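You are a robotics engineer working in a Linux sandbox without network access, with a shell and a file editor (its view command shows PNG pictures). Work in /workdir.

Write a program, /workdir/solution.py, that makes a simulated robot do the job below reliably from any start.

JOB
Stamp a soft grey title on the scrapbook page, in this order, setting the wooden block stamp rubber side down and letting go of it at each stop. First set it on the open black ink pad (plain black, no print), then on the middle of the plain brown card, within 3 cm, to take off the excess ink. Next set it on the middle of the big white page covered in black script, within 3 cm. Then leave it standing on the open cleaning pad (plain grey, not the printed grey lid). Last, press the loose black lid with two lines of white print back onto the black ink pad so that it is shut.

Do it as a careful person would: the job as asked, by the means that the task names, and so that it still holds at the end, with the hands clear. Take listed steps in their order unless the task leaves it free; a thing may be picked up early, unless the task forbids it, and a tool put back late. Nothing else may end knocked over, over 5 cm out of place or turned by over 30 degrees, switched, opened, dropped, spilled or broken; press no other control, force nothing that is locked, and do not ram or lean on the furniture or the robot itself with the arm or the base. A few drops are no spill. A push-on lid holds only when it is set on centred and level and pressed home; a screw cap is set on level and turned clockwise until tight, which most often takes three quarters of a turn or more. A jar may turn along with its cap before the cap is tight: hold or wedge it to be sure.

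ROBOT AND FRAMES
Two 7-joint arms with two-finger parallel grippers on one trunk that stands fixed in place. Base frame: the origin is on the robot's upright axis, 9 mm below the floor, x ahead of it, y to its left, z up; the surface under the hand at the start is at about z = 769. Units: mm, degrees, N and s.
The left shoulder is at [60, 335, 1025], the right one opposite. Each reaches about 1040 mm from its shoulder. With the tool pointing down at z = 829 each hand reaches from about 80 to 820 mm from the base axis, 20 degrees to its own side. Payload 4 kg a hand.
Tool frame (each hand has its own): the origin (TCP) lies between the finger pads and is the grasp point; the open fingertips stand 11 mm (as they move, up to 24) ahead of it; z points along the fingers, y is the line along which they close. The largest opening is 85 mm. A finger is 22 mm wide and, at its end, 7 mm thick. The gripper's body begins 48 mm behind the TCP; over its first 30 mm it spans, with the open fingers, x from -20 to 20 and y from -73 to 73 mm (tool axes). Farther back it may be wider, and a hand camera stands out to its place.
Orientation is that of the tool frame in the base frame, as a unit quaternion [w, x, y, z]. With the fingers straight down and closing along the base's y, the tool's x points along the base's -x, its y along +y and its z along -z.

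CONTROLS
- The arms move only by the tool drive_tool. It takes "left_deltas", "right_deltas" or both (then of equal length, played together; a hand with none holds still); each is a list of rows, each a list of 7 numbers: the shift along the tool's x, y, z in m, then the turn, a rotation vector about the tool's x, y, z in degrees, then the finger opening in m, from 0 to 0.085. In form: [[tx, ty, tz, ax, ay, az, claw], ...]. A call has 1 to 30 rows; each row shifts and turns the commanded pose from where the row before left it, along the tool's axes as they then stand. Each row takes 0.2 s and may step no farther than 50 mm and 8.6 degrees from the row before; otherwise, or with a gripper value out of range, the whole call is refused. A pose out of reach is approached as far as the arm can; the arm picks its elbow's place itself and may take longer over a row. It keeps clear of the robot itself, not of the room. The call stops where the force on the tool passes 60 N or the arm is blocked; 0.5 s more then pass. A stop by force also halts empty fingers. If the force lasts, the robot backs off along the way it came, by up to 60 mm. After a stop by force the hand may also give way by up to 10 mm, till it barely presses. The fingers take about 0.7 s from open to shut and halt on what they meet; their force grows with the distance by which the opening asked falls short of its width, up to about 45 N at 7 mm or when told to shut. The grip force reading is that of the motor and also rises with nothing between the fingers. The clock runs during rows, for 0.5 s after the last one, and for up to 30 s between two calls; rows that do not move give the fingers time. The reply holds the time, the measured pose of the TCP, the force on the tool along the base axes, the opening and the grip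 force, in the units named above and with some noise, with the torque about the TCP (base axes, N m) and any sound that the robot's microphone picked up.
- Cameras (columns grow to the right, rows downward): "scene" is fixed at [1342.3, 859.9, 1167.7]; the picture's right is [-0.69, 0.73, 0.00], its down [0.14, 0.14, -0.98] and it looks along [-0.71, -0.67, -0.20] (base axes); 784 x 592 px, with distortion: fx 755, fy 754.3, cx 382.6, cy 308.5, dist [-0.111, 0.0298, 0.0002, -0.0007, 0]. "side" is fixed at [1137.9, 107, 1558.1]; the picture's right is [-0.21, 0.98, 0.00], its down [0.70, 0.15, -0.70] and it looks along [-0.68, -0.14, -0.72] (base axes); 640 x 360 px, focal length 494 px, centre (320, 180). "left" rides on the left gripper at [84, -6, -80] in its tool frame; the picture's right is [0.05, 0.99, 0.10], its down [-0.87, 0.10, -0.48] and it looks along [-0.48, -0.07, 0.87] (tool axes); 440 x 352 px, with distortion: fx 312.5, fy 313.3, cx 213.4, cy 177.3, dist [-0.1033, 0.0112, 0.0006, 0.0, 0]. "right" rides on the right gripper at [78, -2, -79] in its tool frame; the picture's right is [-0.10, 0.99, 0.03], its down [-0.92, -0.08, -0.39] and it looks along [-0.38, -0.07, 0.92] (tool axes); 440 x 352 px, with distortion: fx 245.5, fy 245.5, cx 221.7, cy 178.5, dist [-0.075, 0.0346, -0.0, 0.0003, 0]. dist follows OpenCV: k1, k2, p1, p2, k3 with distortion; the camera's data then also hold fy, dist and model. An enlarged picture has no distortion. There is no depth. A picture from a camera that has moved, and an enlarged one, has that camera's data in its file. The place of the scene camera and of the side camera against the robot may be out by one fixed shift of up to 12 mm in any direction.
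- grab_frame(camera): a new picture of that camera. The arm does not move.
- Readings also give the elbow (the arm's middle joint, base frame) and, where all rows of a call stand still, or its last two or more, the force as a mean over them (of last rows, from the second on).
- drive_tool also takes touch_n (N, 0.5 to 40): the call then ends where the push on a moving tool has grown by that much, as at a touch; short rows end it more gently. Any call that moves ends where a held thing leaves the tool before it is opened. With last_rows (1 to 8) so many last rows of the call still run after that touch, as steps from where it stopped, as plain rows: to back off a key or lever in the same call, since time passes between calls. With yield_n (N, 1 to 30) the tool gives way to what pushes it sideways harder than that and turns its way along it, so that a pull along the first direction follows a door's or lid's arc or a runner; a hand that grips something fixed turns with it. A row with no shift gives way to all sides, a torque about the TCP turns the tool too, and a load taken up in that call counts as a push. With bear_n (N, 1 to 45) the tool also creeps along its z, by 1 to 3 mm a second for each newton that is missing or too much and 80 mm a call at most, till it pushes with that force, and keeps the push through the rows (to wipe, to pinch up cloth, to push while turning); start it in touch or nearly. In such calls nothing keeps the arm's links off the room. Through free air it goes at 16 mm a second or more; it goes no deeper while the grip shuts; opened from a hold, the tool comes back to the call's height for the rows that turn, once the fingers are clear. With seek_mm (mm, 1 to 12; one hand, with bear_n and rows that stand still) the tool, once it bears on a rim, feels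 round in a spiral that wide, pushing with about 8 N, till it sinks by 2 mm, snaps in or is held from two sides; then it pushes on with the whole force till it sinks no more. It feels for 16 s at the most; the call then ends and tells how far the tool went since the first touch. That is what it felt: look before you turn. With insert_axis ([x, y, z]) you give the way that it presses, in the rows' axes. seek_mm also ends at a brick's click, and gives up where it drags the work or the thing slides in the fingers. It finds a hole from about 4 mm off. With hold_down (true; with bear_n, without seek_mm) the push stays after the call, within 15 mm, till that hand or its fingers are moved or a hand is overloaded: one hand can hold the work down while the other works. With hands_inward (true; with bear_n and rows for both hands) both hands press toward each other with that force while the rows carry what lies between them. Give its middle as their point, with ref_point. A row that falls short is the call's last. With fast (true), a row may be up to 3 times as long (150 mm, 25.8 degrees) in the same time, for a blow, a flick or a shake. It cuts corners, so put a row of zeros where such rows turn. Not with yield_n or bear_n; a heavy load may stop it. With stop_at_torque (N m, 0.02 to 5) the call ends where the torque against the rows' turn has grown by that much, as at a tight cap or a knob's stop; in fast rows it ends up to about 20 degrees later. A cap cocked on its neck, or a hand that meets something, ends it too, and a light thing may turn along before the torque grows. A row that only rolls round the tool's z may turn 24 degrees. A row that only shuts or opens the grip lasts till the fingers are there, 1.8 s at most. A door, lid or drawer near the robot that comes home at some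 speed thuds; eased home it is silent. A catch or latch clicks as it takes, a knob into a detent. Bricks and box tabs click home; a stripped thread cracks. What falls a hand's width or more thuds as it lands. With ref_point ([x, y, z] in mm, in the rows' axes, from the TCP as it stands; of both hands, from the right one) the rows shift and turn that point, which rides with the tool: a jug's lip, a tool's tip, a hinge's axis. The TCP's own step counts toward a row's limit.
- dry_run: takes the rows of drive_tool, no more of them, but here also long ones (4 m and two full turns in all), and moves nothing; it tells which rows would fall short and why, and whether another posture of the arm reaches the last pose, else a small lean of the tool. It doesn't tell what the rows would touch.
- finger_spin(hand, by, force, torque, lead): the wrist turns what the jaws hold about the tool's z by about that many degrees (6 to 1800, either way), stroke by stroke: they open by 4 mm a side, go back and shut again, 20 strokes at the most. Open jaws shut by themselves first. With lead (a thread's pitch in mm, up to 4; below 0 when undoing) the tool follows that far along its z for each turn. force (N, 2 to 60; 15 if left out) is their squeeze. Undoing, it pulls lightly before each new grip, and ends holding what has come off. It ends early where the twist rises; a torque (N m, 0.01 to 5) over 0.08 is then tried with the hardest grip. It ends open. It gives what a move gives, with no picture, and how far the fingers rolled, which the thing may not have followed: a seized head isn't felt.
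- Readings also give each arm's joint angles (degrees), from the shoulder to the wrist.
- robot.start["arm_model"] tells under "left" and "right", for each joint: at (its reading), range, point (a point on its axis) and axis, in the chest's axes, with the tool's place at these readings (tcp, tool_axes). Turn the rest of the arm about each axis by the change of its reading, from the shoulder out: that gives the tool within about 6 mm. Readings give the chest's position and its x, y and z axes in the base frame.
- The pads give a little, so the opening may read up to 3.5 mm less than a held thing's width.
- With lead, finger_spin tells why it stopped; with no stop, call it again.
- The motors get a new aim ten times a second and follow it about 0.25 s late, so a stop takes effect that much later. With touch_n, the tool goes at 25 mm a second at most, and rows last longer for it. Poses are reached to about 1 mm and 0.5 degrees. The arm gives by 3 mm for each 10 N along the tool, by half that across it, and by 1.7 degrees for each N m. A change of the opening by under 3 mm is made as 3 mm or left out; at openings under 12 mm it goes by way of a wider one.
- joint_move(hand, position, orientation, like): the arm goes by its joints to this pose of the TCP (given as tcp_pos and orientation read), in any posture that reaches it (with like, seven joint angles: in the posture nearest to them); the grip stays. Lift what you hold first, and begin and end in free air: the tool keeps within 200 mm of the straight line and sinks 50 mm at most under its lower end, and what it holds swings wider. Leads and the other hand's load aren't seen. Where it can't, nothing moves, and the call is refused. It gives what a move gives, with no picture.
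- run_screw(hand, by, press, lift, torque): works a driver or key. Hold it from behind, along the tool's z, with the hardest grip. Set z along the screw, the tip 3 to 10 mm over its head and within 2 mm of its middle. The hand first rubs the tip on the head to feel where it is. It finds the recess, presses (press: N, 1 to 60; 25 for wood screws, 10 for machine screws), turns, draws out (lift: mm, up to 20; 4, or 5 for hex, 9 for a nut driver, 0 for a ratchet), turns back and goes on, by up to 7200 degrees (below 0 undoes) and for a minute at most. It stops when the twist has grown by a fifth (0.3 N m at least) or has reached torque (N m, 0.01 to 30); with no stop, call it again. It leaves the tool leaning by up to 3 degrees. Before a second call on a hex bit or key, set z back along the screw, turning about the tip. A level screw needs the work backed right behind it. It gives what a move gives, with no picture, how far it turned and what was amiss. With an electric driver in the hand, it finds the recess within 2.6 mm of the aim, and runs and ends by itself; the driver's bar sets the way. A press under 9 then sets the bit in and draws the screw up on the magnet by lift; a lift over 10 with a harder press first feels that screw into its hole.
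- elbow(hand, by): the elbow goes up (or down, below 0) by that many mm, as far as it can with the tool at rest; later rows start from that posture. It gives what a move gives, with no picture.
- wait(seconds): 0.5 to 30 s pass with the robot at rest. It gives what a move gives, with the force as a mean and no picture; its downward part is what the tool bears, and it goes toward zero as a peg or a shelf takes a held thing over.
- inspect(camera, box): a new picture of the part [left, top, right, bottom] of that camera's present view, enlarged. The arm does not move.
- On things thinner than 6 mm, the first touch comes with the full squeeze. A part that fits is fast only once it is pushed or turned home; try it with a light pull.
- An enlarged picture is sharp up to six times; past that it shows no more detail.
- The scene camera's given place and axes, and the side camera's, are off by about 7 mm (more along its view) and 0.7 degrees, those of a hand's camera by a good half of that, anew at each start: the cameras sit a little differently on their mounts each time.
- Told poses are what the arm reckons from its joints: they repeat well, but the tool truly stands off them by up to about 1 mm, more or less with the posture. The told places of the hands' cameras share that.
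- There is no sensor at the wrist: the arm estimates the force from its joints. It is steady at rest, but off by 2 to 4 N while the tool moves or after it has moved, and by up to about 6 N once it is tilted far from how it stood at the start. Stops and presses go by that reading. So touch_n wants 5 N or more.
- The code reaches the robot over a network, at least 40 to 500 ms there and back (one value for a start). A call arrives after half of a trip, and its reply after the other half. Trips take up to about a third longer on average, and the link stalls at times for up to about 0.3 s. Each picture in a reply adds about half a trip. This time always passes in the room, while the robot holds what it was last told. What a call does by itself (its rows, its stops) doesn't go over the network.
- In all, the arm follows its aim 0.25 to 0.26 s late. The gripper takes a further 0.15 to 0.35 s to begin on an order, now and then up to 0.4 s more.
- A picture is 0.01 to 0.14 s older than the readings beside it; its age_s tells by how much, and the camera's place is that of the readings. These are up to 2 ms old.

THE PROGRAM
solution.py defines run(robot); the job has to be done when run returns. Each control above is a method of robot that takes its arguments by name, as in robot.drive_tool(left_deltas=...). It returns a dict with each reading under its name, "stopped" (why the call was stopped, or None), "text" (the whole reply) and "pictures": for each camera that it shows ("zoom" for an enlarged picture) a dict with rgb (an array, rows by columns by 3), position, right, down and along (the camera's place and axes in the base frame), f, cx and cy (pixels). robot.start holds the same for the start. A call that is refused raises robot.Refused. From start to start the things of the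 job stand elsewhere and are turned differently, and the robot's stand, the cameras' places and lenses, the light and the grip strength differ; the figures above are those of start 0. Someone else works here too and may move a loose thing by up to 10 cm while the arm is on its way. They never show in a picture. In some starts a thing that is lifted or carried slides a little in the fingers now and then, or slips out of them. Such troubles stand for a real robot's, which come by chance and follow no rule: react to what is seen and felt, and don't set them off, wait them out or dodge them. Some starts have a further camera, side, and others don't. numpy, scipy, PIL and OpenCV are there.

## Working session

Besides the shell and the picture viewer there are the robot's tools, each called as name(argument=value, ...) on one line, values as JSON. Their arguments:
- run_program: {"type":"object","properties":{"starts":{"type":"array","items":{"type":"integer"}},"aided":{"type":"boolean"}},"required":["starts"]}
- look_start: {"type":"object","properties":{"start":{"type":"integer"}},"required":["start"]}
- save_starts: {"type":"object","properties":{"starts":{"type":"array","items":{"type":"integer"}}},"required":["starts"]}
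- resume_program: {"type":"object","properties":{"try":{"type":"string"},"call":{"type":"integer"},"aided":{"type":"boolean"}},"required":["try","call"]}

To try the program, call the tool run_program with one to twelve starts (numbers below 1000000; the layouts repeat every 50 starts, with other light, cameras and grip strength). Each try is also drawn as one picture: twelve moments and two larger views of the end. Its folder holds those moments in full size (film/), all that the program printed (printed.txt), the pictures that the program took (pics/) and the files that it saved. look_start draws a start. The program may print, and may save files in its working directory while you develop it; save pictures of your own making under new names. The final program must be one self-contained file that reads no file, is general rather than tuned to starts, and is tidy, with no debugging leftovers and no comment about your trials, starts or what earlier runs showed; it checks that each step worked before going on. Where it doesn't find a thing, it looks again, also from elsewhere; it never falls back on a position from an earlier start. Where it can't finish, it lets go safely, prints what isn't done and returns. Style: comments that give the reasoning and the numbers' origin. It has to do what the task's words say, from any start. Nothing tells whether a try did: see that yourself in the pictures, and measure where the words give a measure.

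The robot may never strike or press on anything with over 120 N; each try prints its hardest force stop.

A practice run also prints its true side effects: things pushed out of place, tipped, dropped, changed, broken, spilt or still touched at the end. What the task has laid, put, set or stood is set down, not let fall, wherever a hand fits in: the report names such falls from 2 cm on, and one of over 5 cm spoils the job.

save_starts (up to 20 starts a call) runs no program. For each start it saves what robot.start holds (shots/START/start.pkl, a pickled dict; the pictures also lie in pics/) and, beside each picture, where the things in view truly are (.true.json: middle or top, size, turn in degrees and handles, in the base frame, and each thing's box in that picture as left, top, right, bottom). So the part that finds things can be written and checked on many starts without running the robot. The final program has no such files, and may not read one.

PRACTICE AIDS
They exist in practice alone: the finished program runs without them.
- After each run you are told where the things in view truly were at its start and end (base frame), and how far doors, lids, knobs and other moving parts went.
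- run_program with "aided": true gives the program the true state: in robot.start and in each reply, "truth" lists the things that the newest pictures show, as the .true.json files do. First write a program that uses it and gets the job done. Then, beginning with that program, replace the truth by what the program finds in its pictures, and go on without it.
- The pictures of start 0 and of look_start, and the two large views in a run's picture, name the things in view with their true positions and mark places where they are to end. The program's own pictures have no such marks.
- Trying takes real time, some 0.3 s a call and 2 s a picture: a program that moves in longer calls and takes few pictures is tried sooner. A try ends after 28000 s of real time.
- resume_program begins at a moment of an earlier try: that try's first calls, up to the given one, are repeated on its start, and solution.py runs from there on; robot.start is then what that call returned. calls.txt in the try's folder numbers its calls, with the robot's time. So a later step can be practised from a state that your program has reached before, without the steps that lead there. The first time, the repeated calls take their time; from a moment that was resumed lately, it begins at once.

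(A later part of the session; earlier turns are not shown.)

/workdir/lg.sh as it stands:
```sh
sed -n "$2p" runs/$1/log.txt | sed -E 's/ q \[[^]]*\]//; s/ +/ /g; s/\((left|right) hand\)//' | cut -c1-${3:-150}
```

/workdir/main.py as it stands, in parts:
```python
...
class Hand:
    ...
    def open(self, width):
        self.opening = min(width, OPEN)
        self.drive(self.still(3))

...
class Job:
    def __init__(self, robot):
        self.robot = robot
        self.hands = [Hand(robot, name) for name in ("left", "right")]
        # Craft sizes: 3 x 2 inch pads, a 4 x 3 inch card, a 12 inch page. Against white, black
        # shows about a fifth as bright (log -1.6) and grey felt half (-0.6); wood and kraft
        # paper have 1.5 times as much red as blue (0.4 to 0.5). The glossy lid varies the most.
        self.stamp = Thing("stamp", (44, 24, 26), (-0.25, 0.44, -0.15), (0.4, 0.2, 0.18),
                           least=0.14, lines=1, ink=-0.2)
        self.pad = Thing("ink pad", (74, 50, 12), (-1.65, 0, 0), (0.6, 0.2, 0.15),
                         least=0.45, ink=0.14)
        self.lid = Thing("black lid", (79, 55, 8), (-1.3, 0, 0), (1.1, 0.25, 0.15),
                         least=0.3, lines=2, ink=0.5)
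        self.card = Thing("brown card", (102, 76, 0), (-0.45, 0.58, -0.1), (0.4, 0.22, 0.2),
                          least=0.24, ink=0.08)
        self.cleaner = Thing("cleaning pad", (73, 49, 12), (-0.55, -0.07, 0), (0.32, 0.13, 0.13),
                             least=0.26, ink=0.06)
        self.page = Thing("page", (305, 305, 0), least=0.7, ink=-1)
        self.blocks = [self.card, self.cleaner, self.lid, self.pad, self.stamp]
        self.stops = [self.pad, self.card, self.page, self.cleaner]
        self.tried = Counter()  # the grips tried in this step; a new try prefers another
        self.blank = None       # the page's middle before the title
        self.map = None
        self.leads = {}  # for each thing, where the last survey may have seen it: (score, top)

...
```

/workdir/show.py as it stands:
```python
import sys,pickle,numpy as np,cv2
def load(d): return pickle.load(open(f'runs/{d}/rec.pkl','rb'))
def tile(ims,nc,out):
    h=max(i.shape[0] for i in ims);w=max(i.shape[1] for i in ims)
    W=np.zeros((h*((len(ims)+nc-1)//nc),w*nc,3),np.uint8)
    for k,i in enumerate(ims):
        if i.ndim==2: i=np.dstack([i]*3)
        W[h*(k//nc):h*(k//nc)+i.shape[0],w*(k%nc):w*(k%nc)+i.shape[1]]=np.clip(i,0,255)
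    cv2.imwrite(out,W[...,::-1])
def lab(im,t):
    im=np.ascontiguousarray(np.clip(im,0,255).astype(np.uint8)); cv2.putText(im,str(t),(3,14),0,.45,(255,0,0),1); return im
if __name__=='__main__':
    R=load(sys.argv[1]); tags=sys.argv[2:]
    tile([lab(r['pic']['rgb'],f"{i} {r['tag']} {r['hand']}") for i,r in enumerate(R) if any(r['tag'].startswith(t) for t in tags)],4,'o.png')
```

View /workdir/o.png

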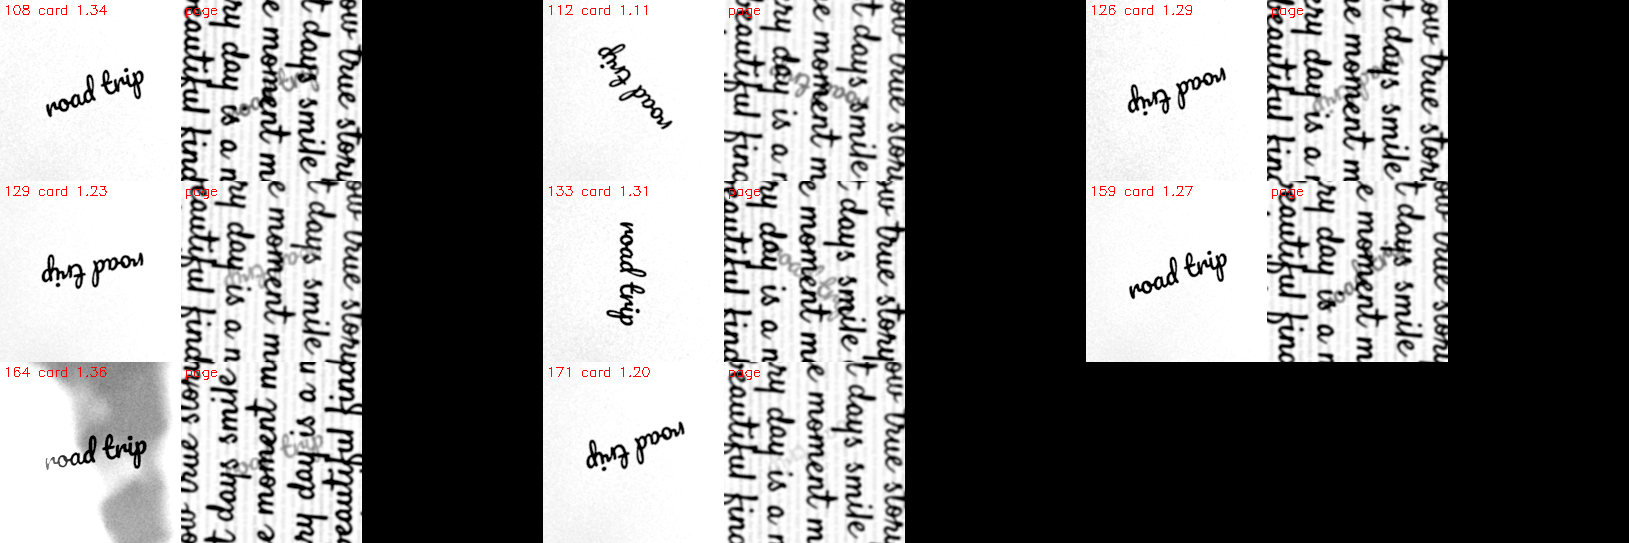

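```bash
cd /workdir && sh lg.sh 033_start126 44,66 170; sh lg.sh 033_start108 46,56 170; sh lg.sh 033_start164 56,66 170; python3 rec.py 033_start126 32 33 34 35 36 37
```

```text
SPOT #28 [[(0.58, [992.0, -278.0]), (0.27, [971.0, -136.0])]]
OUTLINE #29 [-0.47 -0.92 0. ] 2.30
SEE cleaning pad True #29 [ 992.69 -277.96 780.24] ((117.3), (12.0), (0.0)) ERR [-0.31 0.04 0.24] yaw 0.3 tilt 0.0/0
 68 136.4 d right 18 [499.3, -538.8, 1057.3] 0 15 F [-0.8, 1.0, -2.0] w 85.2 
 69 140.6 d left 18 [595.9, 81.5, 998.5] -25 25 F [1.0, -0.7, 0.0] w 85.2 
SPOT #30 [[(0.71, [646.0, 62.0]), (0.47, [765.0, 42.0]), (0.3, [524.0, -83.0])]]
SEE black lid False #33 None 
 74 145.3 d left 18 [500.9, 540.7, 1057.4] 0 16 F [1.2, -2.2, -1.8] w 85.2 
 75 148.4 d right 13 [637.6, -248.9, 997.2] 9 25 F [0.1, 1.2, -0.9] w 85.2 
SPOT #34 [[(0.28, [546.0, -330.0]), (0.27, [537.0, -269.0]), (0.26, [574.0, -293.0])]]
SEE black lid False #34 None 
 77 150.0 d right 4 [675.3, -248.8, 997.9] 8 25 F [1.1, 1.5, -1.3] w 85.2 
SPOT #35 [[(0.28, [575.0, -293.0]), (0.27, [611.0, -296.0]), (0.26, [673.0, -324.0])]]
SEE black lid False #35 None 
 79 153.2 d right 12 [723.8, 19.3, 998.7] 28 25 F [-0.1, 1.3, -1.6] w 85.2 
SPOT #36 [[(0.79, [764.0, 44.0]), (0.71, [647.0, 63.0]), (0.33, [646.0, -87.0])]]
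OUTLINE #37 [-0.63 0.47 0. ] 2.55
SEE black lid True #37 [763.64 43.17 776.24] ((92.6), (8.0), (0.0)) ERR [-1.36 0.17 0.24] yaw -0.4 tilt 0.0/0
 82 155.4 d right 6 [605.0, 33.6, 997.9] 35 25 F [0.5, 2.5, -0.7] w 85.2 
SPOT #38 [[(0.73, [647.0, 63.0])]]
OUTLINE #39 [ 0.29 -0.61 0. ] -1.00
SEE ink pad True #39 [647.54 62.96 780.24] ((34.0), (12.0), (0.0)) ERR [ 0.54 -0.04 0.24] yaw 0.0 tilt 0.0/0
 85 157.5 d right 5 [603.6, -40.7, 998.6] 29 25 F [0.1, 2.6, -1.5] w 85.2 
OUTLINE #29 [0.29 0.4 0. ] 1.15
SEE cleaning pad True #29 [ 818.23 -251.91 768.53] ((126.2), (12.0), (0.0)) ERR [0.23 1.09 0.53] yaw 0.2 tilt 0.0/0
 69 164.3 d right 13 [596.7, 0.6, 985.9] 31 25 F [-0.9, 0.5, -0.8] w 85.3 
SPOT #30 [[(0.72, [616.0, 2.0]), (0.33, [767.0, 24.0]), (0.33, [512.0, -110.0])]]
SEE black lid False #33 None 
 74 169.1 d right 7 [730.4, 17.5, 987.0] 27 30 F [-1.6, 2.4, -0.6] w 85.3 
SPOT #34 [[(0.78, [766.0, 25.0]), (0.73, [617.0, 2.0]), (0.28, [672.0, -97.0])]]
OUTLINE #35 [-0.1 -0.5 0. ] -0.45
SEE black lid True #35 [766.12 24.67 764.53] ((94.6), (8.0), (0.0)) ERR [0.12 0.67 0.53] yaw -0.4 tilt 0.0/0
 77 173.0 d right 7 [594.9, 2.4, 985.9] 31 25 F [-0.9, 0.5, -1.7] w 85.3 
SPOT #36 [[(0.77, [616.0, 1.0])]]
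SEE ink pad True #33 [777.1 41.01 781.55] ((31.0), (12.0), (0.0)) ERR [-0.9 1.01 0.55] yaw 0.0 tilt 0.0/0
 76 149.8 d left 6 [815.7, 9.9, 999.6] -22 35 F [-0.8, 0.1, -0.3] w 85.1 
SPOT #34 [[(0.16, [1050.0, 13.0]), (0.13, [1002.0, -327.0]), (0.12, [1056.0, -30.0])]]
OUTLINE #35 [ 1.52 -2.45 0. ] -1.85
SEE stamp False #35 None 
 79 152.5 d left 5 [852.2, 47.2, 999.0] -19 45 F [0.3, -0.3, -0.2] w 85.1 
SPOT #36 [[(0.48, [916.0, -16.0])]]
OUTLINE #37 [-0.07 -0.5 0. ] 2.70
SEE stamp True #37 [916.12 -14.84 795.55] ((70.7), (26.0), (0.0)) ERR [-0.88 1.16 0.55] yaw -0.3 tilt 0.0/0
 82 156.0 d left 9 [777.0, 241.2, 999.6] -7 25 F [0.2, -1.0, -0.6] w 85.1 
SEARCH #38 0.91
```

View /workdir/o.png

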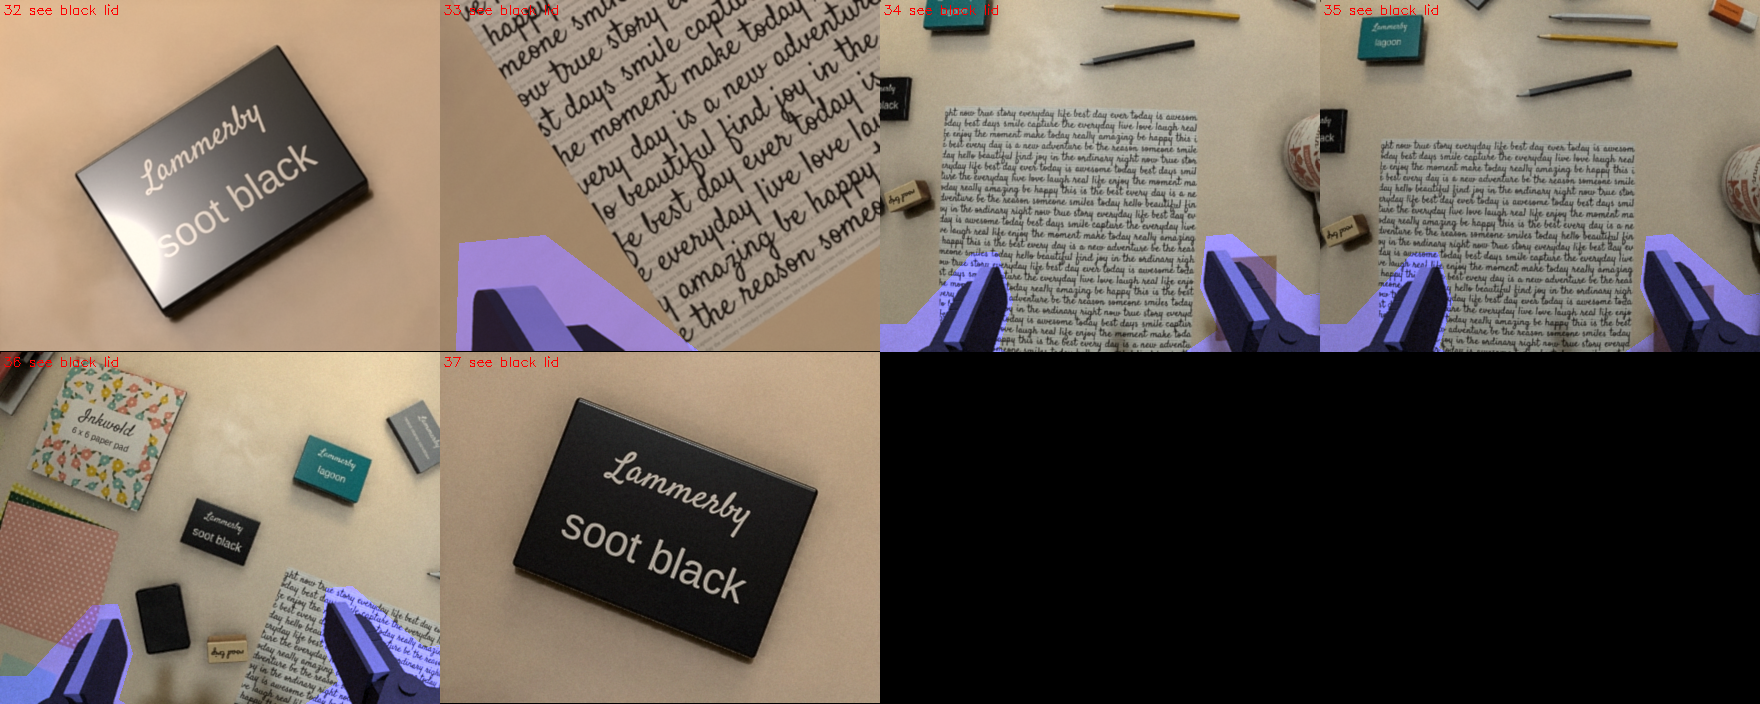

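```bash
cd /workdir && python3 - <<'E'
s=open('main.py').read()
old="""        # shows about a fifth as bright (log -1.6) and grey felt half (-0.6); wood and kraft
        # paper have 1.5 times as much red as blue (0.4 to 0.5). The glossy lid varies the most.
"""
new="""        # shows about a fifth as bright (log -1.6) and grey felt half (-0.6); wood has 1.55 times
        # as much red as blue (0.44), kraft paper 1.8 times (0.58). The glossy lid varies the most.
"""
assert old in s
open('main.py','w').write(s.replace(old,new))
E
cp main.py main_v9.py; cp main.py solution.py; awk 'length>100' solution.py | wc -l; python3 -m pyflakes solution.py 2>&1 | head; grep -nE "truth|open\(.*['\"]w|pickle|start [0-9]|runs?/" solution.py; python3 -c "import solution"
```

```text
0
python3.13: No module named pyflakes
```

run_program(starts=[35,36,37,38,39,40,41,42,43,44], aided=false)

```text
start 35: the program ran to its end; ended at 426 s after 258 calls; force stops 0; side effects: none; picture: runs/034_start35/film.png
truly, at the start (base frame, mm): road trip stamp middle [540.0, -71.0, 772.0], turned 80.0 degrees; black ink pad middle [601.0, 19.0, 765.0], turned 63.0 degrees; kraft card middle [505.0, -480.0, 759.0], its own corners [[454.0, -444.0, 759.0], [456.0, -520.0, 759.0], [557.0, -517.0, 759.0], [555.0, -441.0, 759.0]], 100% lying open; script scrapbook page middle [580.0, -264.0, 759.0], its own corners [[430.0, -109.0, 759.0], [425.0, -413.0, 759.0], [730.0, -419.0, 759.0], [735.0, -114.0, 759.0]], 100% lying open; stamp cleaning pad middle [939.0, -295.0, 765.0], turned 177.0 degrees; mint card middle [460.0, 141.0, 759.0], its own corners [[408.0, 178.0, 759.0], [410.0, 101.0, 759.0], [512.0, 104.0, 759.0], [509.0, 180.0, 759.0]], 100% lying open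; paper burnisher middle [491.0, 26.0, 762.0], turned 27.0 degrees; pink dotted paper middle [623.0, 156.0, 760.0], its own corners [[541.0, 226.0, 760.0], [553.0, 74.0, 760.0], [705.0, 86.0, 760.0], [693.0, 238.0, 760.0]], 100% lying open; green sprig paper middle [629.0, 164.0, 760.0], its own corners [[554.0, 241.0, 760.0], [553.0, 88.0, 760.0], [705.0, 87.0, 760.0], [706.0, 240.0, 760.0]], 100% lying open; yellow check paper middle [636.0, 172.0, 759.0], its own corners [[567.0, 255.0, 759.0], [553.0, 103.0, 759.0], [704.0, 89.0, 759.0], [719.0, 241.0, 759.0]], 100% lying open; glue stick cap middle [551.0, 319.0, 839.0], turned -41.0 degrees; glue stick middle [551.0, 319.0, 800.0], turned -41.0 degrees; embossing crank middle [671.0, 355.0, 882.0], turned to 0.0 degrees (shut 0.0, open 1440.0); ink dauber middle [414.0, 307.0, 787.0], turned -91.0 degrees; journaling pen middle [784.0, -374.0, 763.0], turned -86.0 degrees; black ink pad lid middle [746.0, -26.0, 763.0], turned -91.0 degrees
truly, at the end (base frame, mm): road trip stamp middle [939.0, -296.0, 784.0], turned -1.0 degrees; black ink pad middle [604.0, 20.0, 765.0], turned 63.0 degrees; kraft card middle [505.0, -480.0, 759.0], its own corners [[453.0, -443.0, 759.0], [456.0, -519.0, 759.0], [557.0, -516.0, 759.0], [555.0, -440.0, 759.0]], 100% lying open; script scrapbook page middle [580.0, -263.0, 759.0], its own corners [[430.0, -108.0, 759.0], [425.0, -413.0, 759.0], [729.0, -418.0, 759.0], [734.0, -113.0, 759.0]], 100% lying open; stamp cleaning pad middle [939.0, -295.0, 765.0], turned 177.0 degrees; embossing folder's lid middle [572.0, 468.0, 797.0], turned to -0.0 degrees (shut 0.0, open 110.0); embossing folder middle [575.0, 468.0, 792.0], slid to 0.0 (shut 0.0, open 200.0); yellow honeycomb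 tag middle [486.0, -629.0, 772.0], its own corners [[484.0, -612.0, 771.0], [475.0, -645.0, 772.0], [492.0, -647.0, 772.0], [493.0, -613.0, 771.0]], 100% lying open; cream paper strip middle [541.0, -626.0, 771.0], its own corners [[466.0, -613.0, 771.0], [465.0, -630.0, 771.0], [617.0, -639.0, 771.0], [618.0, -623.0, 771.0]], 100% lying open; floral die cut middle [459.0, -637.0, 772.0], its own corners [[452.0, -615.0, 772.0], [446.0, -656.0, 772.0], [465.0, -659.0, 772.0], [471.0, -618.0, 773.0]], 100% lying open; embossing crank middle [671.0, 355.0, 882.0], turned to 0.0 degrees (shut 0.0, open 1440.0); narrow paper strip middle [448.0, -634.0, 771.0], its own corners [[400.0, -620.0, 770.0], [398.0, -628.0, 770.0], [496.0, -648.0, 771.0], [498.0, -640.0, 771.0]], 100% lying open; orange paper strip middle [481.0, -657.0, 773.0], its own corners [[434.0, -647.0, 773.0], [433.0, -658.0, 773.0], [528.0, -666.0, 772.0], [529.0, -655.0, 772.0]], 100% lying open; glue stick cap middle [551.0, 319.0, 839.0], turned -41.0 degrees; coffee mug middle [659.0, -567.0, 806.0], turned -95.0 degrees; black paper pennant middle [435.0, -650.0, 772.0], its own corners [[440.0, -637.0, 772.0], [427.0, -652.0, 772.0], [441.0, -657.0, 772.0], [440.0, -637.0, 772.0]], 100% lying open
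truly, parts that move: embossing crank turns from 0 (shut) to 1440 (open) degrees: 0 at the start, 0 to 0 on the way, 0 at the end; embossing folder's lid turns from 0 (shut) to 110 (open) degrees: -0 at the start, -0 to -0 on the way, -0 at the end; embossing folder slides from 0 (shut) to 200 (open) mm: 0 at the start, 0 to 0 on the way, 0 at the end; paper pad's cover turns from 0 (shut) to 180 (open) degrees: -0 at the start, -0 to -0 on the way, -0 at the end
Done: finding the things.
Done: setting the stamp on the ink pad.
Done: setting the stamp on the brown card.
Done: setting the stamp on the page.
Done: setting the stamp on the cleaning pad.
Done: checking the title.
Done: shutting the ink pad.
Done: checking that the stamp still stands on the cleaning pad.

start 36: the program ran to its end; ended at 628 s after 370 calls; force stops 0; side effects: none; picture: runs/034_start36/film.png
truly, at the start (base frame, mm): road trip stamp middle [865.0, 3.0, 776.0], turned -123.0 degrees; black ink pad middle [798.0, -73.0, 769.0], turned -2.0 degrees; kraft card middle [918.0, 444.0, 763.0], its own corners [[969.0, 406.0, 763.0], [969.0, 482.0, 763.0], [868.0, 482.0, 763.0], [867.0, 406.0, 763.0]], 100% lying open; script scrapbook page middle [836.0, 230.0, 763.0], its own corners [[981.0, 70.0, 763.0], [996.0, 374.0, 763.0], [692.0, 390.0, 763.0], [676.0, 86.0, 763.0]], 100% lying open; stamp cleaning pad middle [456.0, 74.0, 769.0], turned 171.0 degrees; stamp cleaning pad lid middle [459.0, 211.0, 767.0], turned 48.0 degrees; pencil middle [566.0, 364.0, 767.0], turned 86.0 degrees; stylus middle [531.0, 384.0, 767.0], turned 86.0 degrees; journaling pen middle [613.0, 357.0, 767.0], turned 72.0 degrees; punch lever middle [518.0, -319.0, 800.0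], turned to -0.0 degrees (shut 0.0, open 12.0); teal ink pad lid middle [553.0, 100.0, 775.0], turned 87.0 degrees; teal ink pad middle [553.0, 100.0, 769.0], turned 87.0 degrees; tag punch middle [525.0, -320.0, 778.0], turned 86.0 degrees; paper pad's cover middle [588.0, -173.0, 769.0], turned to -0.0 degrees (shut 0.0, open 180.0); teal dotted pad sheet middle [588.0, -173.0, 767.0], its own corners [[659.0, -253.0, 767.0], [667.0, -101.0, 767.0], [517.0, -92.0, 768.0], [508.0, -245.0, 768.0]], 100% lying open; paper pad middle [586.0, -173.0, 766.0], turned 87.0 degrees
truly, at the end (base frame, mm): road trip stamp middle [456.0, 74.0, 788.0], turned -179.0 degrees; black ink pad middle [798.0, -74.0, 769.0], turned -2.0 degrees; kraft card middle [918.0, 443.0, 763.0], its own corners [[969.0, 405.0, 763.0], [969.0, 481.0, 763.0], [867.0, 482.0, 763.0], [867.0, 405.0, 763.0]], 100% lying open; script scrapbook page middle [836.0, 230.0, 763.0], its own corners [[981.0, 70.0, 763.0], [996.0, 374.0, 763.0], [692.0, 390.0, 763.0], [676.0, 86.0, 763.0]], 100% lying open; stamp cleaning pad middle [456.0, 74.0, 769.0], turned 171.0 degrees; button box lid middle [643.0, 692.0, 838.0], turned 81.0 degrees; eraser middle [598.0, 523.0, 769.0], turned 125.0 degrees; stylus middle [531.0, 384.0, 767.0], turned 86.0 degrees; button box middle [643.0, 692.0, 802.0], turned 81.0 degrees; punch lever middle [518.0, -319.0, 800.0], turned to -0.0 degrees (shut 0.0, open 12.0); embossing crank middle [746.0, -373.0, 886.0], turned to 0.0 degrees (shut 0.0, open 1440.0); pencil middle [566.0, 364.0, 767.0], turned 86.0 degrees; journaling pen middle [613.0, 357.0, 767.0], turned 72.0 degrees; coffee mug middle [767.0, 536.0, 810.0], turned 83.0 degrees; tag punch middle [525.0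, -320.0, 778.0], turned 86.0 degrees; embossing machine middle [758.0, -478.0, 820.0], turned 97.0 degrees
truly, parts that move: punch lever turns from 0 (shut) to 12 (open) degrees: -0 at the start, -0 to -0 on the way, -0 at the end; paper pad's cover turns from 0 (shut) to 180 (open) degrees: -0 at the start, -0 to -0 on the way, -0 at the end; embossing crank turns from 0 (shut) to 1440 (open) degrees: 0 at the start, 0 to 0 on the way, 0 at the end; embossing folder's lid turns from 0 (shut) to 110 (open) degrees: -0 at the start, -0 to -0 on the way, -0 at the end; embossing folder slides from 0 (shut) to 200 (open) mm: 0 at the start, 0 to 0 on the way, 0 at the end; album cover turns from 0 (shut) to 180 (open) degrees: -0 at the start, -0 to -0 on the way, -0 at the end
Done: finding the things.
Done: setting the stamp on the ink pad.
Done: setting the stamp on the brown card.
Done: setting the stamp on the page.
Done: setting the stamp on the cleaning pad.
Done: checking the title.
Trouble with the black lid: the ink pad isn't where it was. Looking again.
Trouble with the black lid: the ink pad isn't where it was. Looking again.
Done: shutting the ink pad.
Done: checking that the stamp still stands on the cleaning pad.

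start 37: the program ran to its end; ended at 476 s after 265 calls; force stops 0; side effects: none; picture: runs/034_start37/film.png
truly, at the start (base frame, mm): road trip stamp middle [475.0, 32.0, 779.0], turned 38.0 degrees; black ink pad middle [665.0, 45.0, 772.0], turned -165.0 degrees; kraft card middle [507.0, -427.0, 766.0], its own corners [[458.0, -386.0, 766.0], [454.0, -462.0, 766.0], [555.0, -468.0, 766.0], [559.0, -392.0, 766.0]], 100% lying open; script scrapbook page middle [600.0, -218.0, 766.0], its own corners [[464.0, -50.0, 766.0], [432.0, -354.0, 766.0], [735.0, -385.0, 766.0], [767.0, -82.0, 766.0]], 100% lying open; stamp cleaning pad middle [962.0, -124.0, 772.0], turned -91.0 degrees; glue stick cap middle [613.0, 343.0, 846.0], turned -111.0 degrees; ink dauber middle [484.0, 365.0, 794.0], turned -96.0 degrees; glue stick middle [613.0, 343.0, 807.0], turned -111.0 degrees; mint card middle [516.0, 195.0, 766.0], its own corners [[467.0, 237.0, 766.0], [463.0, 160.0, 766.0], [564.0, 154.0, 766.0], [569.0, 231.0, 766.0]], 100% lying open; embossing crank middle [701.0, 398.0, 889.0], turned to 0.0 degrees (shut 0.0, open 1440.0); paper burnisher middle [556.0, 92.0, 769.0], turned 6.0 degrees; pink dotted paper middle [680.0, 196.0, 767.0], its own corners [[604.0, 273.0, 767.0], [603.0, 121.0, 767.0], [755.0, 120.0, 767.0], [756.0, 272.0, 767.0]], 100% lying open; green sprig paper middle [687.0, 204.0, 767.0], its own corners [[618.0, 287.0, 767.0], [604.0, 135.0, 767.0], [755.0, 121.0, 767.0], [770.0, 272.0, 767.0]], 100% lying open; yellow check paper middle [693.0, 211.0, 766.0], its own corners [[632.0, 300.0, 766.0], [605.0, 150.0, 766.0], [755.0, 122.0, 766.0], [782.0, 272.0, 766.0]], 100% lying open; long white offcut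 middle [318.0, -503.0, 765.0], its own corners [[318.0, -424.0, 765.0], [309.0, -582.0, 765.0], [318.0, -582.0, 765.0], [327.0, -424.0, 765.0]], 100% lying open; coffee mug middle [652.0, -527.0, 813.0], turned -100.0 degrees
truly, at the end (base frame, mm): road trip stamp middle [959.0, -124.0, 791.0], turned 101.0 degrees; black ink pad middle [667.0, 44.0, 772.0], turned -165.0 degrees; kraft card middle [507.0, -427.0, 766.0], its own corners [[458.0, -386.0, 766.0], [454.0, -462.0, 766.0], [555.0, -468.0, 766.0], [560.0, -392.0, 766.0]], 100% lying open; script scrapbook page middle [600.0, -218.0, 766.0], its own corners [[464.0, -50.0, 766.0], [432.0, -354.0, 766.0], [735.0, -386.0, 766.0], [767.0, -82.0, 766.0]], 100% lying open; stamp cleaning pad middle [962.0, -124.0, 772.0], turned -91.0 degrees; embossing folder's lid middle [615.0, 520.0, 804.0], turned to -0.0 degrees (shut 0.0, open 110.0); yellow honeycomb tag middle [474.0, -574.0, 780.0], its own corners [[473.0, -556.0, 779.0], [462.0, -589.0, 780.0], [479.0, -592.0, 780.0], [482.0, -558.0, 779.0]], 100% lying open; cream paper strip middle [529.0, -576.0, 779.0], its own corners [[455.0, -556.0, 779.0], [453.0, -573.0, 779.0], [604.0, -595.0, 779.0], [606.0, -579.0, 779.0]], 100% lying open; embossing folder middle [618.0, 520.0, 799.0], slid to 0.0 (shut 0.0, open 200.0); floral die cut middle [446.0, -579.0, 780.0], its own corners [[442.0, -557.0, 780.0], [432.0, -597.0, 780.0], [450.0, -602.0, 780.0], [460.0, -561.0, 780.0]], 100% lying open; orange paper strip middle [467.0, -601.0, 780.0], its own corners [[421.0, -587.0, 781.0], [419.0, -598.0, 781.0], [512.0, -615.0, 780.0], [514.0, -604.0, 780.0]], 100% lying open; narrow paper strip middle [436.0, -575.0, 779.0], its own corners [[389.0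, -557.0, 777.0], [387.0, -565.0, 777.0], [483.0, -594.0, 779.0], [485.0, -586.0, 779.0]], 100% lying open; gear lever photo middle [525.0, -626.0, 783.0], its own corners [[456.0, -566.0, 785.0], [443.0, -667.0, 781.0], [595.0, -685.0, 781.0], [607.0, -585.0, 785.0]], 100% lying open; truck photo middle [522.0, -629.0, 782.0], its own corners [[453.0, -568.0, 785.0], [440.0, -669.0, 780.0], [591.0, -689.0, 780.0], [604.0, -588.0, 785.0]], 100% lying open; barcode strip middle [521.0, -629.0, 781.0], its own corners [[373.0, -590.0, 783.0], [370.0, -604.0, 783.0], [668.0, -668.0, 778.0], [671.0, -654.0, 779.0]], 100% lying open; white square card middle [449.0, -618.0, 779.0], its own corners [[420.0, -573.0, 779.0], [404.0, -648.0, 778.0], [478.0, -664.0, 779.0], [494.0, -589.0, 779.0]], 100% lying open
truly, parts that move: embossing crank turns from 0 (shut) to 1440 (open) degrees: 0 at the start, 0 to 0 on the way, 0 at the end; embossing folder's lid turns from 0 (shut) to 110 (open) degrees: -0 at the start, -0 to -0 on the way, -0 at the end; embossing folder slides from 0 (shut) to 200 (open) mm: 0 at the start, 0 to 0 on the way, 0 at the end; album cover turns from 0 (shut) to 180 (open) degrees: -0 at the start, -0 to -0 on the way, -0 at the end; paper pad's cover turns from 0 (shut) to 180 (open) degrees: -0 at the start, -0 to -0 on the way, -0 at the end
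Done: finding the things.
Done: setting the stamp on the ink pad.
Done: setting the stamp on the brown card.
Done: setting the stamp on the page.
Done: setting the stamp on the cleaning pad.
Done: checking the title.
Done: shutting the ink pad.
Done: checking that the stamp still stands on the cleaning pad.

start 38: the program ran to its end; ended at 398 s after 261 calls; force stops 0; side effects: none; picture: runs/034_start38/film.png
truly, at the start (base frame, mm): road trip stamp middle [557.0, -164.0, 776.0], turned -83.0 degrees; black ink pad middle [650.0, -104.0, 769.0], turned -125.0 degrees; kraft card middle [504.0, -566.0, 763.0], its own corners [[455.0, -526.0, 763.0], [451.0, -602.0, 763.0], [553.0, -607.0, 763.0], [556.0, -531.0, 763.0]], 100% lying open; script scrapbook page middle [595.0, -356.0, 763.0], its own corners [[457.0, -190.0, 763.0], [429.0, -493.0, 763.0], [732.0, -522.0, 763.0], [761.0, -218.0, 763.0]], 100% lying open; stamp cleaning pad middle [683.0, -426.0, 769.0], turned -139.0 degrees; mint card middle [506.0, 57.0, 763.0], its own corners [[457.0, 97.0, 763.0], [453.0, 21.0, 763.0], [555.0, 16.0, 763.0], [559.0, 92.0, 763.0]], 100% lying open; glue stick cap middle [552.0, 235.0, 843.0], turned -66.0 degrees; paper burnisher middle [537.0, -50.0, 766.0], turned 3.0 degrees; ink dauber middle [473.0, 226.0, 791.0], turned -96.0 degrees; glue stick middle [552.0, 235.0, 803.0], turned -66.0 degrees; pink dotted paper middle [670.0, 59.0, 764.0], its own corners [[594.0, 135.0, 764.0], [594.0, -17.0, 764.0], [747.0, -17.0, 764.0], [746.0, 136.0, 764.0]], 100% lying open; green sprig paper middle [677.0, 67.0, 764.0], its own corners [[607.0, 149.0, 764.0], [595.0, -3.0, 764.0], [746.0, -16.0, 764.0], [759.0, 136.0, 764.0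]], 100% lying open; yellow check paper middle [684.0, 74.0, 763.0], its own corners [[621.0, 162.0, 763.0], [596.0, 12.0, 763.0], [746.0, -14.0, 763.0], [772.0, 136.0, 763.0]], 100% lying open; embossing crank middle [686.0, 256.0, 886.0], turned to 0.0 degrees (shut 0.0, open 1440.0); embossing folder's lid middle [594.0, 373.0, 801.0], turned to -0.0 degrees (shut 0.0, open 110.0); embossing folder middle [597.0, 373.0, 796.0], slid to 0.0 (shut 0.0, open 200.0)
truly, at the end (base frame, mm): road trip stamp middle [683.0, -426.0, 788.0], turned -149.0 degrees; black ink pad middle [653.0, -102.0, 769.0], turned -125.0 degrees; kraft card middle [504.0, -567.0, 763.0], its own corners [[455.0, -526.0, 763.0], [451.0, -602.0, 763.0], [553.0, -607.0, 763.0], [556.0, -531.0, 763.0]], 100% lying open; script scrapbook page middle [595.0, -356.0, 763.0], its own corners [[457.0, -190.0, 763.0], [429.0, -493.0, 763.0], [732.0, -522.0, 763.0], [761.0, -218.0, 763.0]], 100% lying open; stamp cleaning pad middle [683.0, -426.0, 769.0], turned -139.0 degrees; embossing folder's lid middle [594.0, 373.0, 801.0], turned to -0.0 degrees (shut 0.0, open 110.0); embossing folder middle [597.0, 373.0, 796.0], slid to 0.0 (shut 0.0, open 200.0); coffee mug middle [651.0, -665.0, 810.0], turned -99.0 degrees; yellow honeycomb tag middle [474.0, -714.0, 777.0], its own corners [[473.0, -697.0, 776.0], [462.0, -729.0, 778.0], [478.0, -733.0, 778.0], [482.0, -699.0, 776.0]], 100% lying open; cream paper strip middle [529.0, -717.0, 776.0], its own corners [[455.0, -697.0, 776.0], [453.0, -713.0, 776.0], [603.0, -737.0, 776.0], [606.0, -720.0, 776.0]], 100% lying open; floral die cut middle [446.0, -720.0, 778.0], its own corners [[442.0, -697.0, 778.0], [431.0, -738.0, 777.0], [450.0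, -742.0, 778.0], [460.0, -702.0, 778.0]], 100% lying open; narrow paper strip middle [436.0, -716.0, 776.0], its own corners [[389.0, -698.0, 776.0], [387.0, -706.0, 776.0], [483.0, -734.0, 776.0], [485.0, -726.0, 777.0]], 100% lying open; orange paper strip middle [466.0, -741.0, 778.0], its own corners [[420.0, -727.0, 779.0], [418.0, -738.0, 778.0], [512.0, -755.0, 777.0], [514.0, -744.0, 778.0]], 100% lying open; sage flowered scrap middle [398.0, -724.0, 775.0], its own corners [[384.0, -705.0, 775.0], [378.0, -736.0, 775.0], [413.0, -743.0, 776.0], [419.0, -712.0, 776.0]], 100% lying open; gear lever photo middle [525.0, -766.0, 780.0], its own corners [[456.0, -706.0, 783.0], [443.0, -807.0, 778.0], [594.0, -826.0, 778.0], [607.0, -725.0, 783.0]], 100% lying open; black paper pennant middle [397.0, -741.0, 777.0], its own corners [[403.0, -728.0, 777.0], [389.0, -742.0, 776.0], [402.0, -748.0, 777.0], [403.0, -728.0, 777.0]], 100% lying open
truly, parts that move: embossing crank turns from 0 (shut) to 1440 (open) degrees: 0 at the start, 0 to 0 on the way, 0 at the end; embossing folder's lid turns from 0 (shut) to 110 (open) degrees: -0 at the start, -0 to -0 on the way, -0 at the end; embossing folder slides from 0 (shut) to 200 (open) mm: 0 at the start, 0 to 0 on the way, 0 at the end; punch lever turns from 0 (shut) to 12 (open) degrees: -0 at the start, -0 to -0 on the way, -0 at the end; paper pad's cover turns from 0 (shut) to 180 (open) degrees: -0 at the start, -0 to -0 on the way, -0 at the end; album cover turns from 0 (shut) to 180 (open) degrees: -0 at the start, -0 to -0 on the way, -0 at the end
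Done: finding the things.
Done: setting the stamp on the ink pad.
Done: setting the stamp on the brown card.
Done: setting the stamp on the page.
Done: setting the stamp on the cleaning pad.
Done: checking the title.
Done: shutting the ink pad.
Done: checking that the stamp still stands on the cleaning pad.

start 39: the program ran to its end; ended at 545 s after 318 calls; force stops 0; side effects: none; picture: runs/034_start39/film.png
truly, at the start (base frame, mm): road trip stamp middle [644.0, 62.0, 767.0], turned -177.0 degrees; black ink pad middle [553.0, 75.0, 760.0], turned 70.0 degrees; kraft card middle [644.0, -382.0, 755.0], its own corners [[587.0, -353.0, 755.0], [600.0, -428.0, 755.0], [700.0, -411.0, 755.0], [687.0, -336.0, 755.0]], 100% lying open; script scrapbook page middle [688.0, -157.0, 755.0], its own corners [[518.0, -24.0, 755.0], [555.0, -327.0, 755.0], [857.0, -290.0, 755.0], [821.0, 13.0, 755.0]], 100% lying open; stamp cleaning pad middle [660.0, -47.0, 761.0], turned -80.0 degrees; glue stick cap middle [499.0, 395.0, 834.0], turned -84.0 degrees; mint card middle [513.0, 227.0, 755.0], its own corners [[457.0, 256.0, 755.0], [469.0, 181.0, 755.0], [570.0, 198.0, 755.0], [557.0, 273.0, 755.0]], 100% lying open; paper burnisher middle [575.0, 150.0, 757.0], turned 7.0 degrees; glue stick middle [499.0, 395.0, 795.0], turned -84.0 degrees; ink dauber middle [445.0, 385.0, 782.0], turned -83.0 degrees; pink dotted paper middle [673.0, 265.0, 755.0], its own corners [[582.0, 322.0, 755.0], [615.0, 174.0, 755.0], [764.0, 207.0, 755.0], [731.0, 356.0, 755.0]], 100% lying open; green sprig paper middle [678.0, 273.0, 755.0], its own corners [[592.0, 339.0, 755.0], [612.0, 188.0, 755.0], [763.0, 208.0, 755.0], [743.0, 359.0, 755.0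]], 100% lying open; yellow check paper middle [683.0, 282.0, 755.0], its own corners [[603.0, 355.0, 755.0], [610.0, 202.0, 755.0], [763.0, 209.0, 755.0], [756.0, 362.0, 755.0]], 100% lying open; embossing crank middle [707.0, 452.0, 877.0], turned to 0.0 degrees (shut 0.0, open 1440.0); long white offcut middle [477.0, -498.0, 753.0], its own corners [[459.0, -421.0, 753.0], [486.0, -577.0, 753.0], [495.0, -575.0, 753.0], [468.0, -419.0, 753.0]], 100% lying open; yellow honeycomb tag middle [645.0, -532.0, 767.0], its own corners [[640.0, -515.0, 767.0], [637.0, -549.0, 768.0], [654.0, -549.0, 768.0], [650.0, -515.0, 767.0]], 100% lying open
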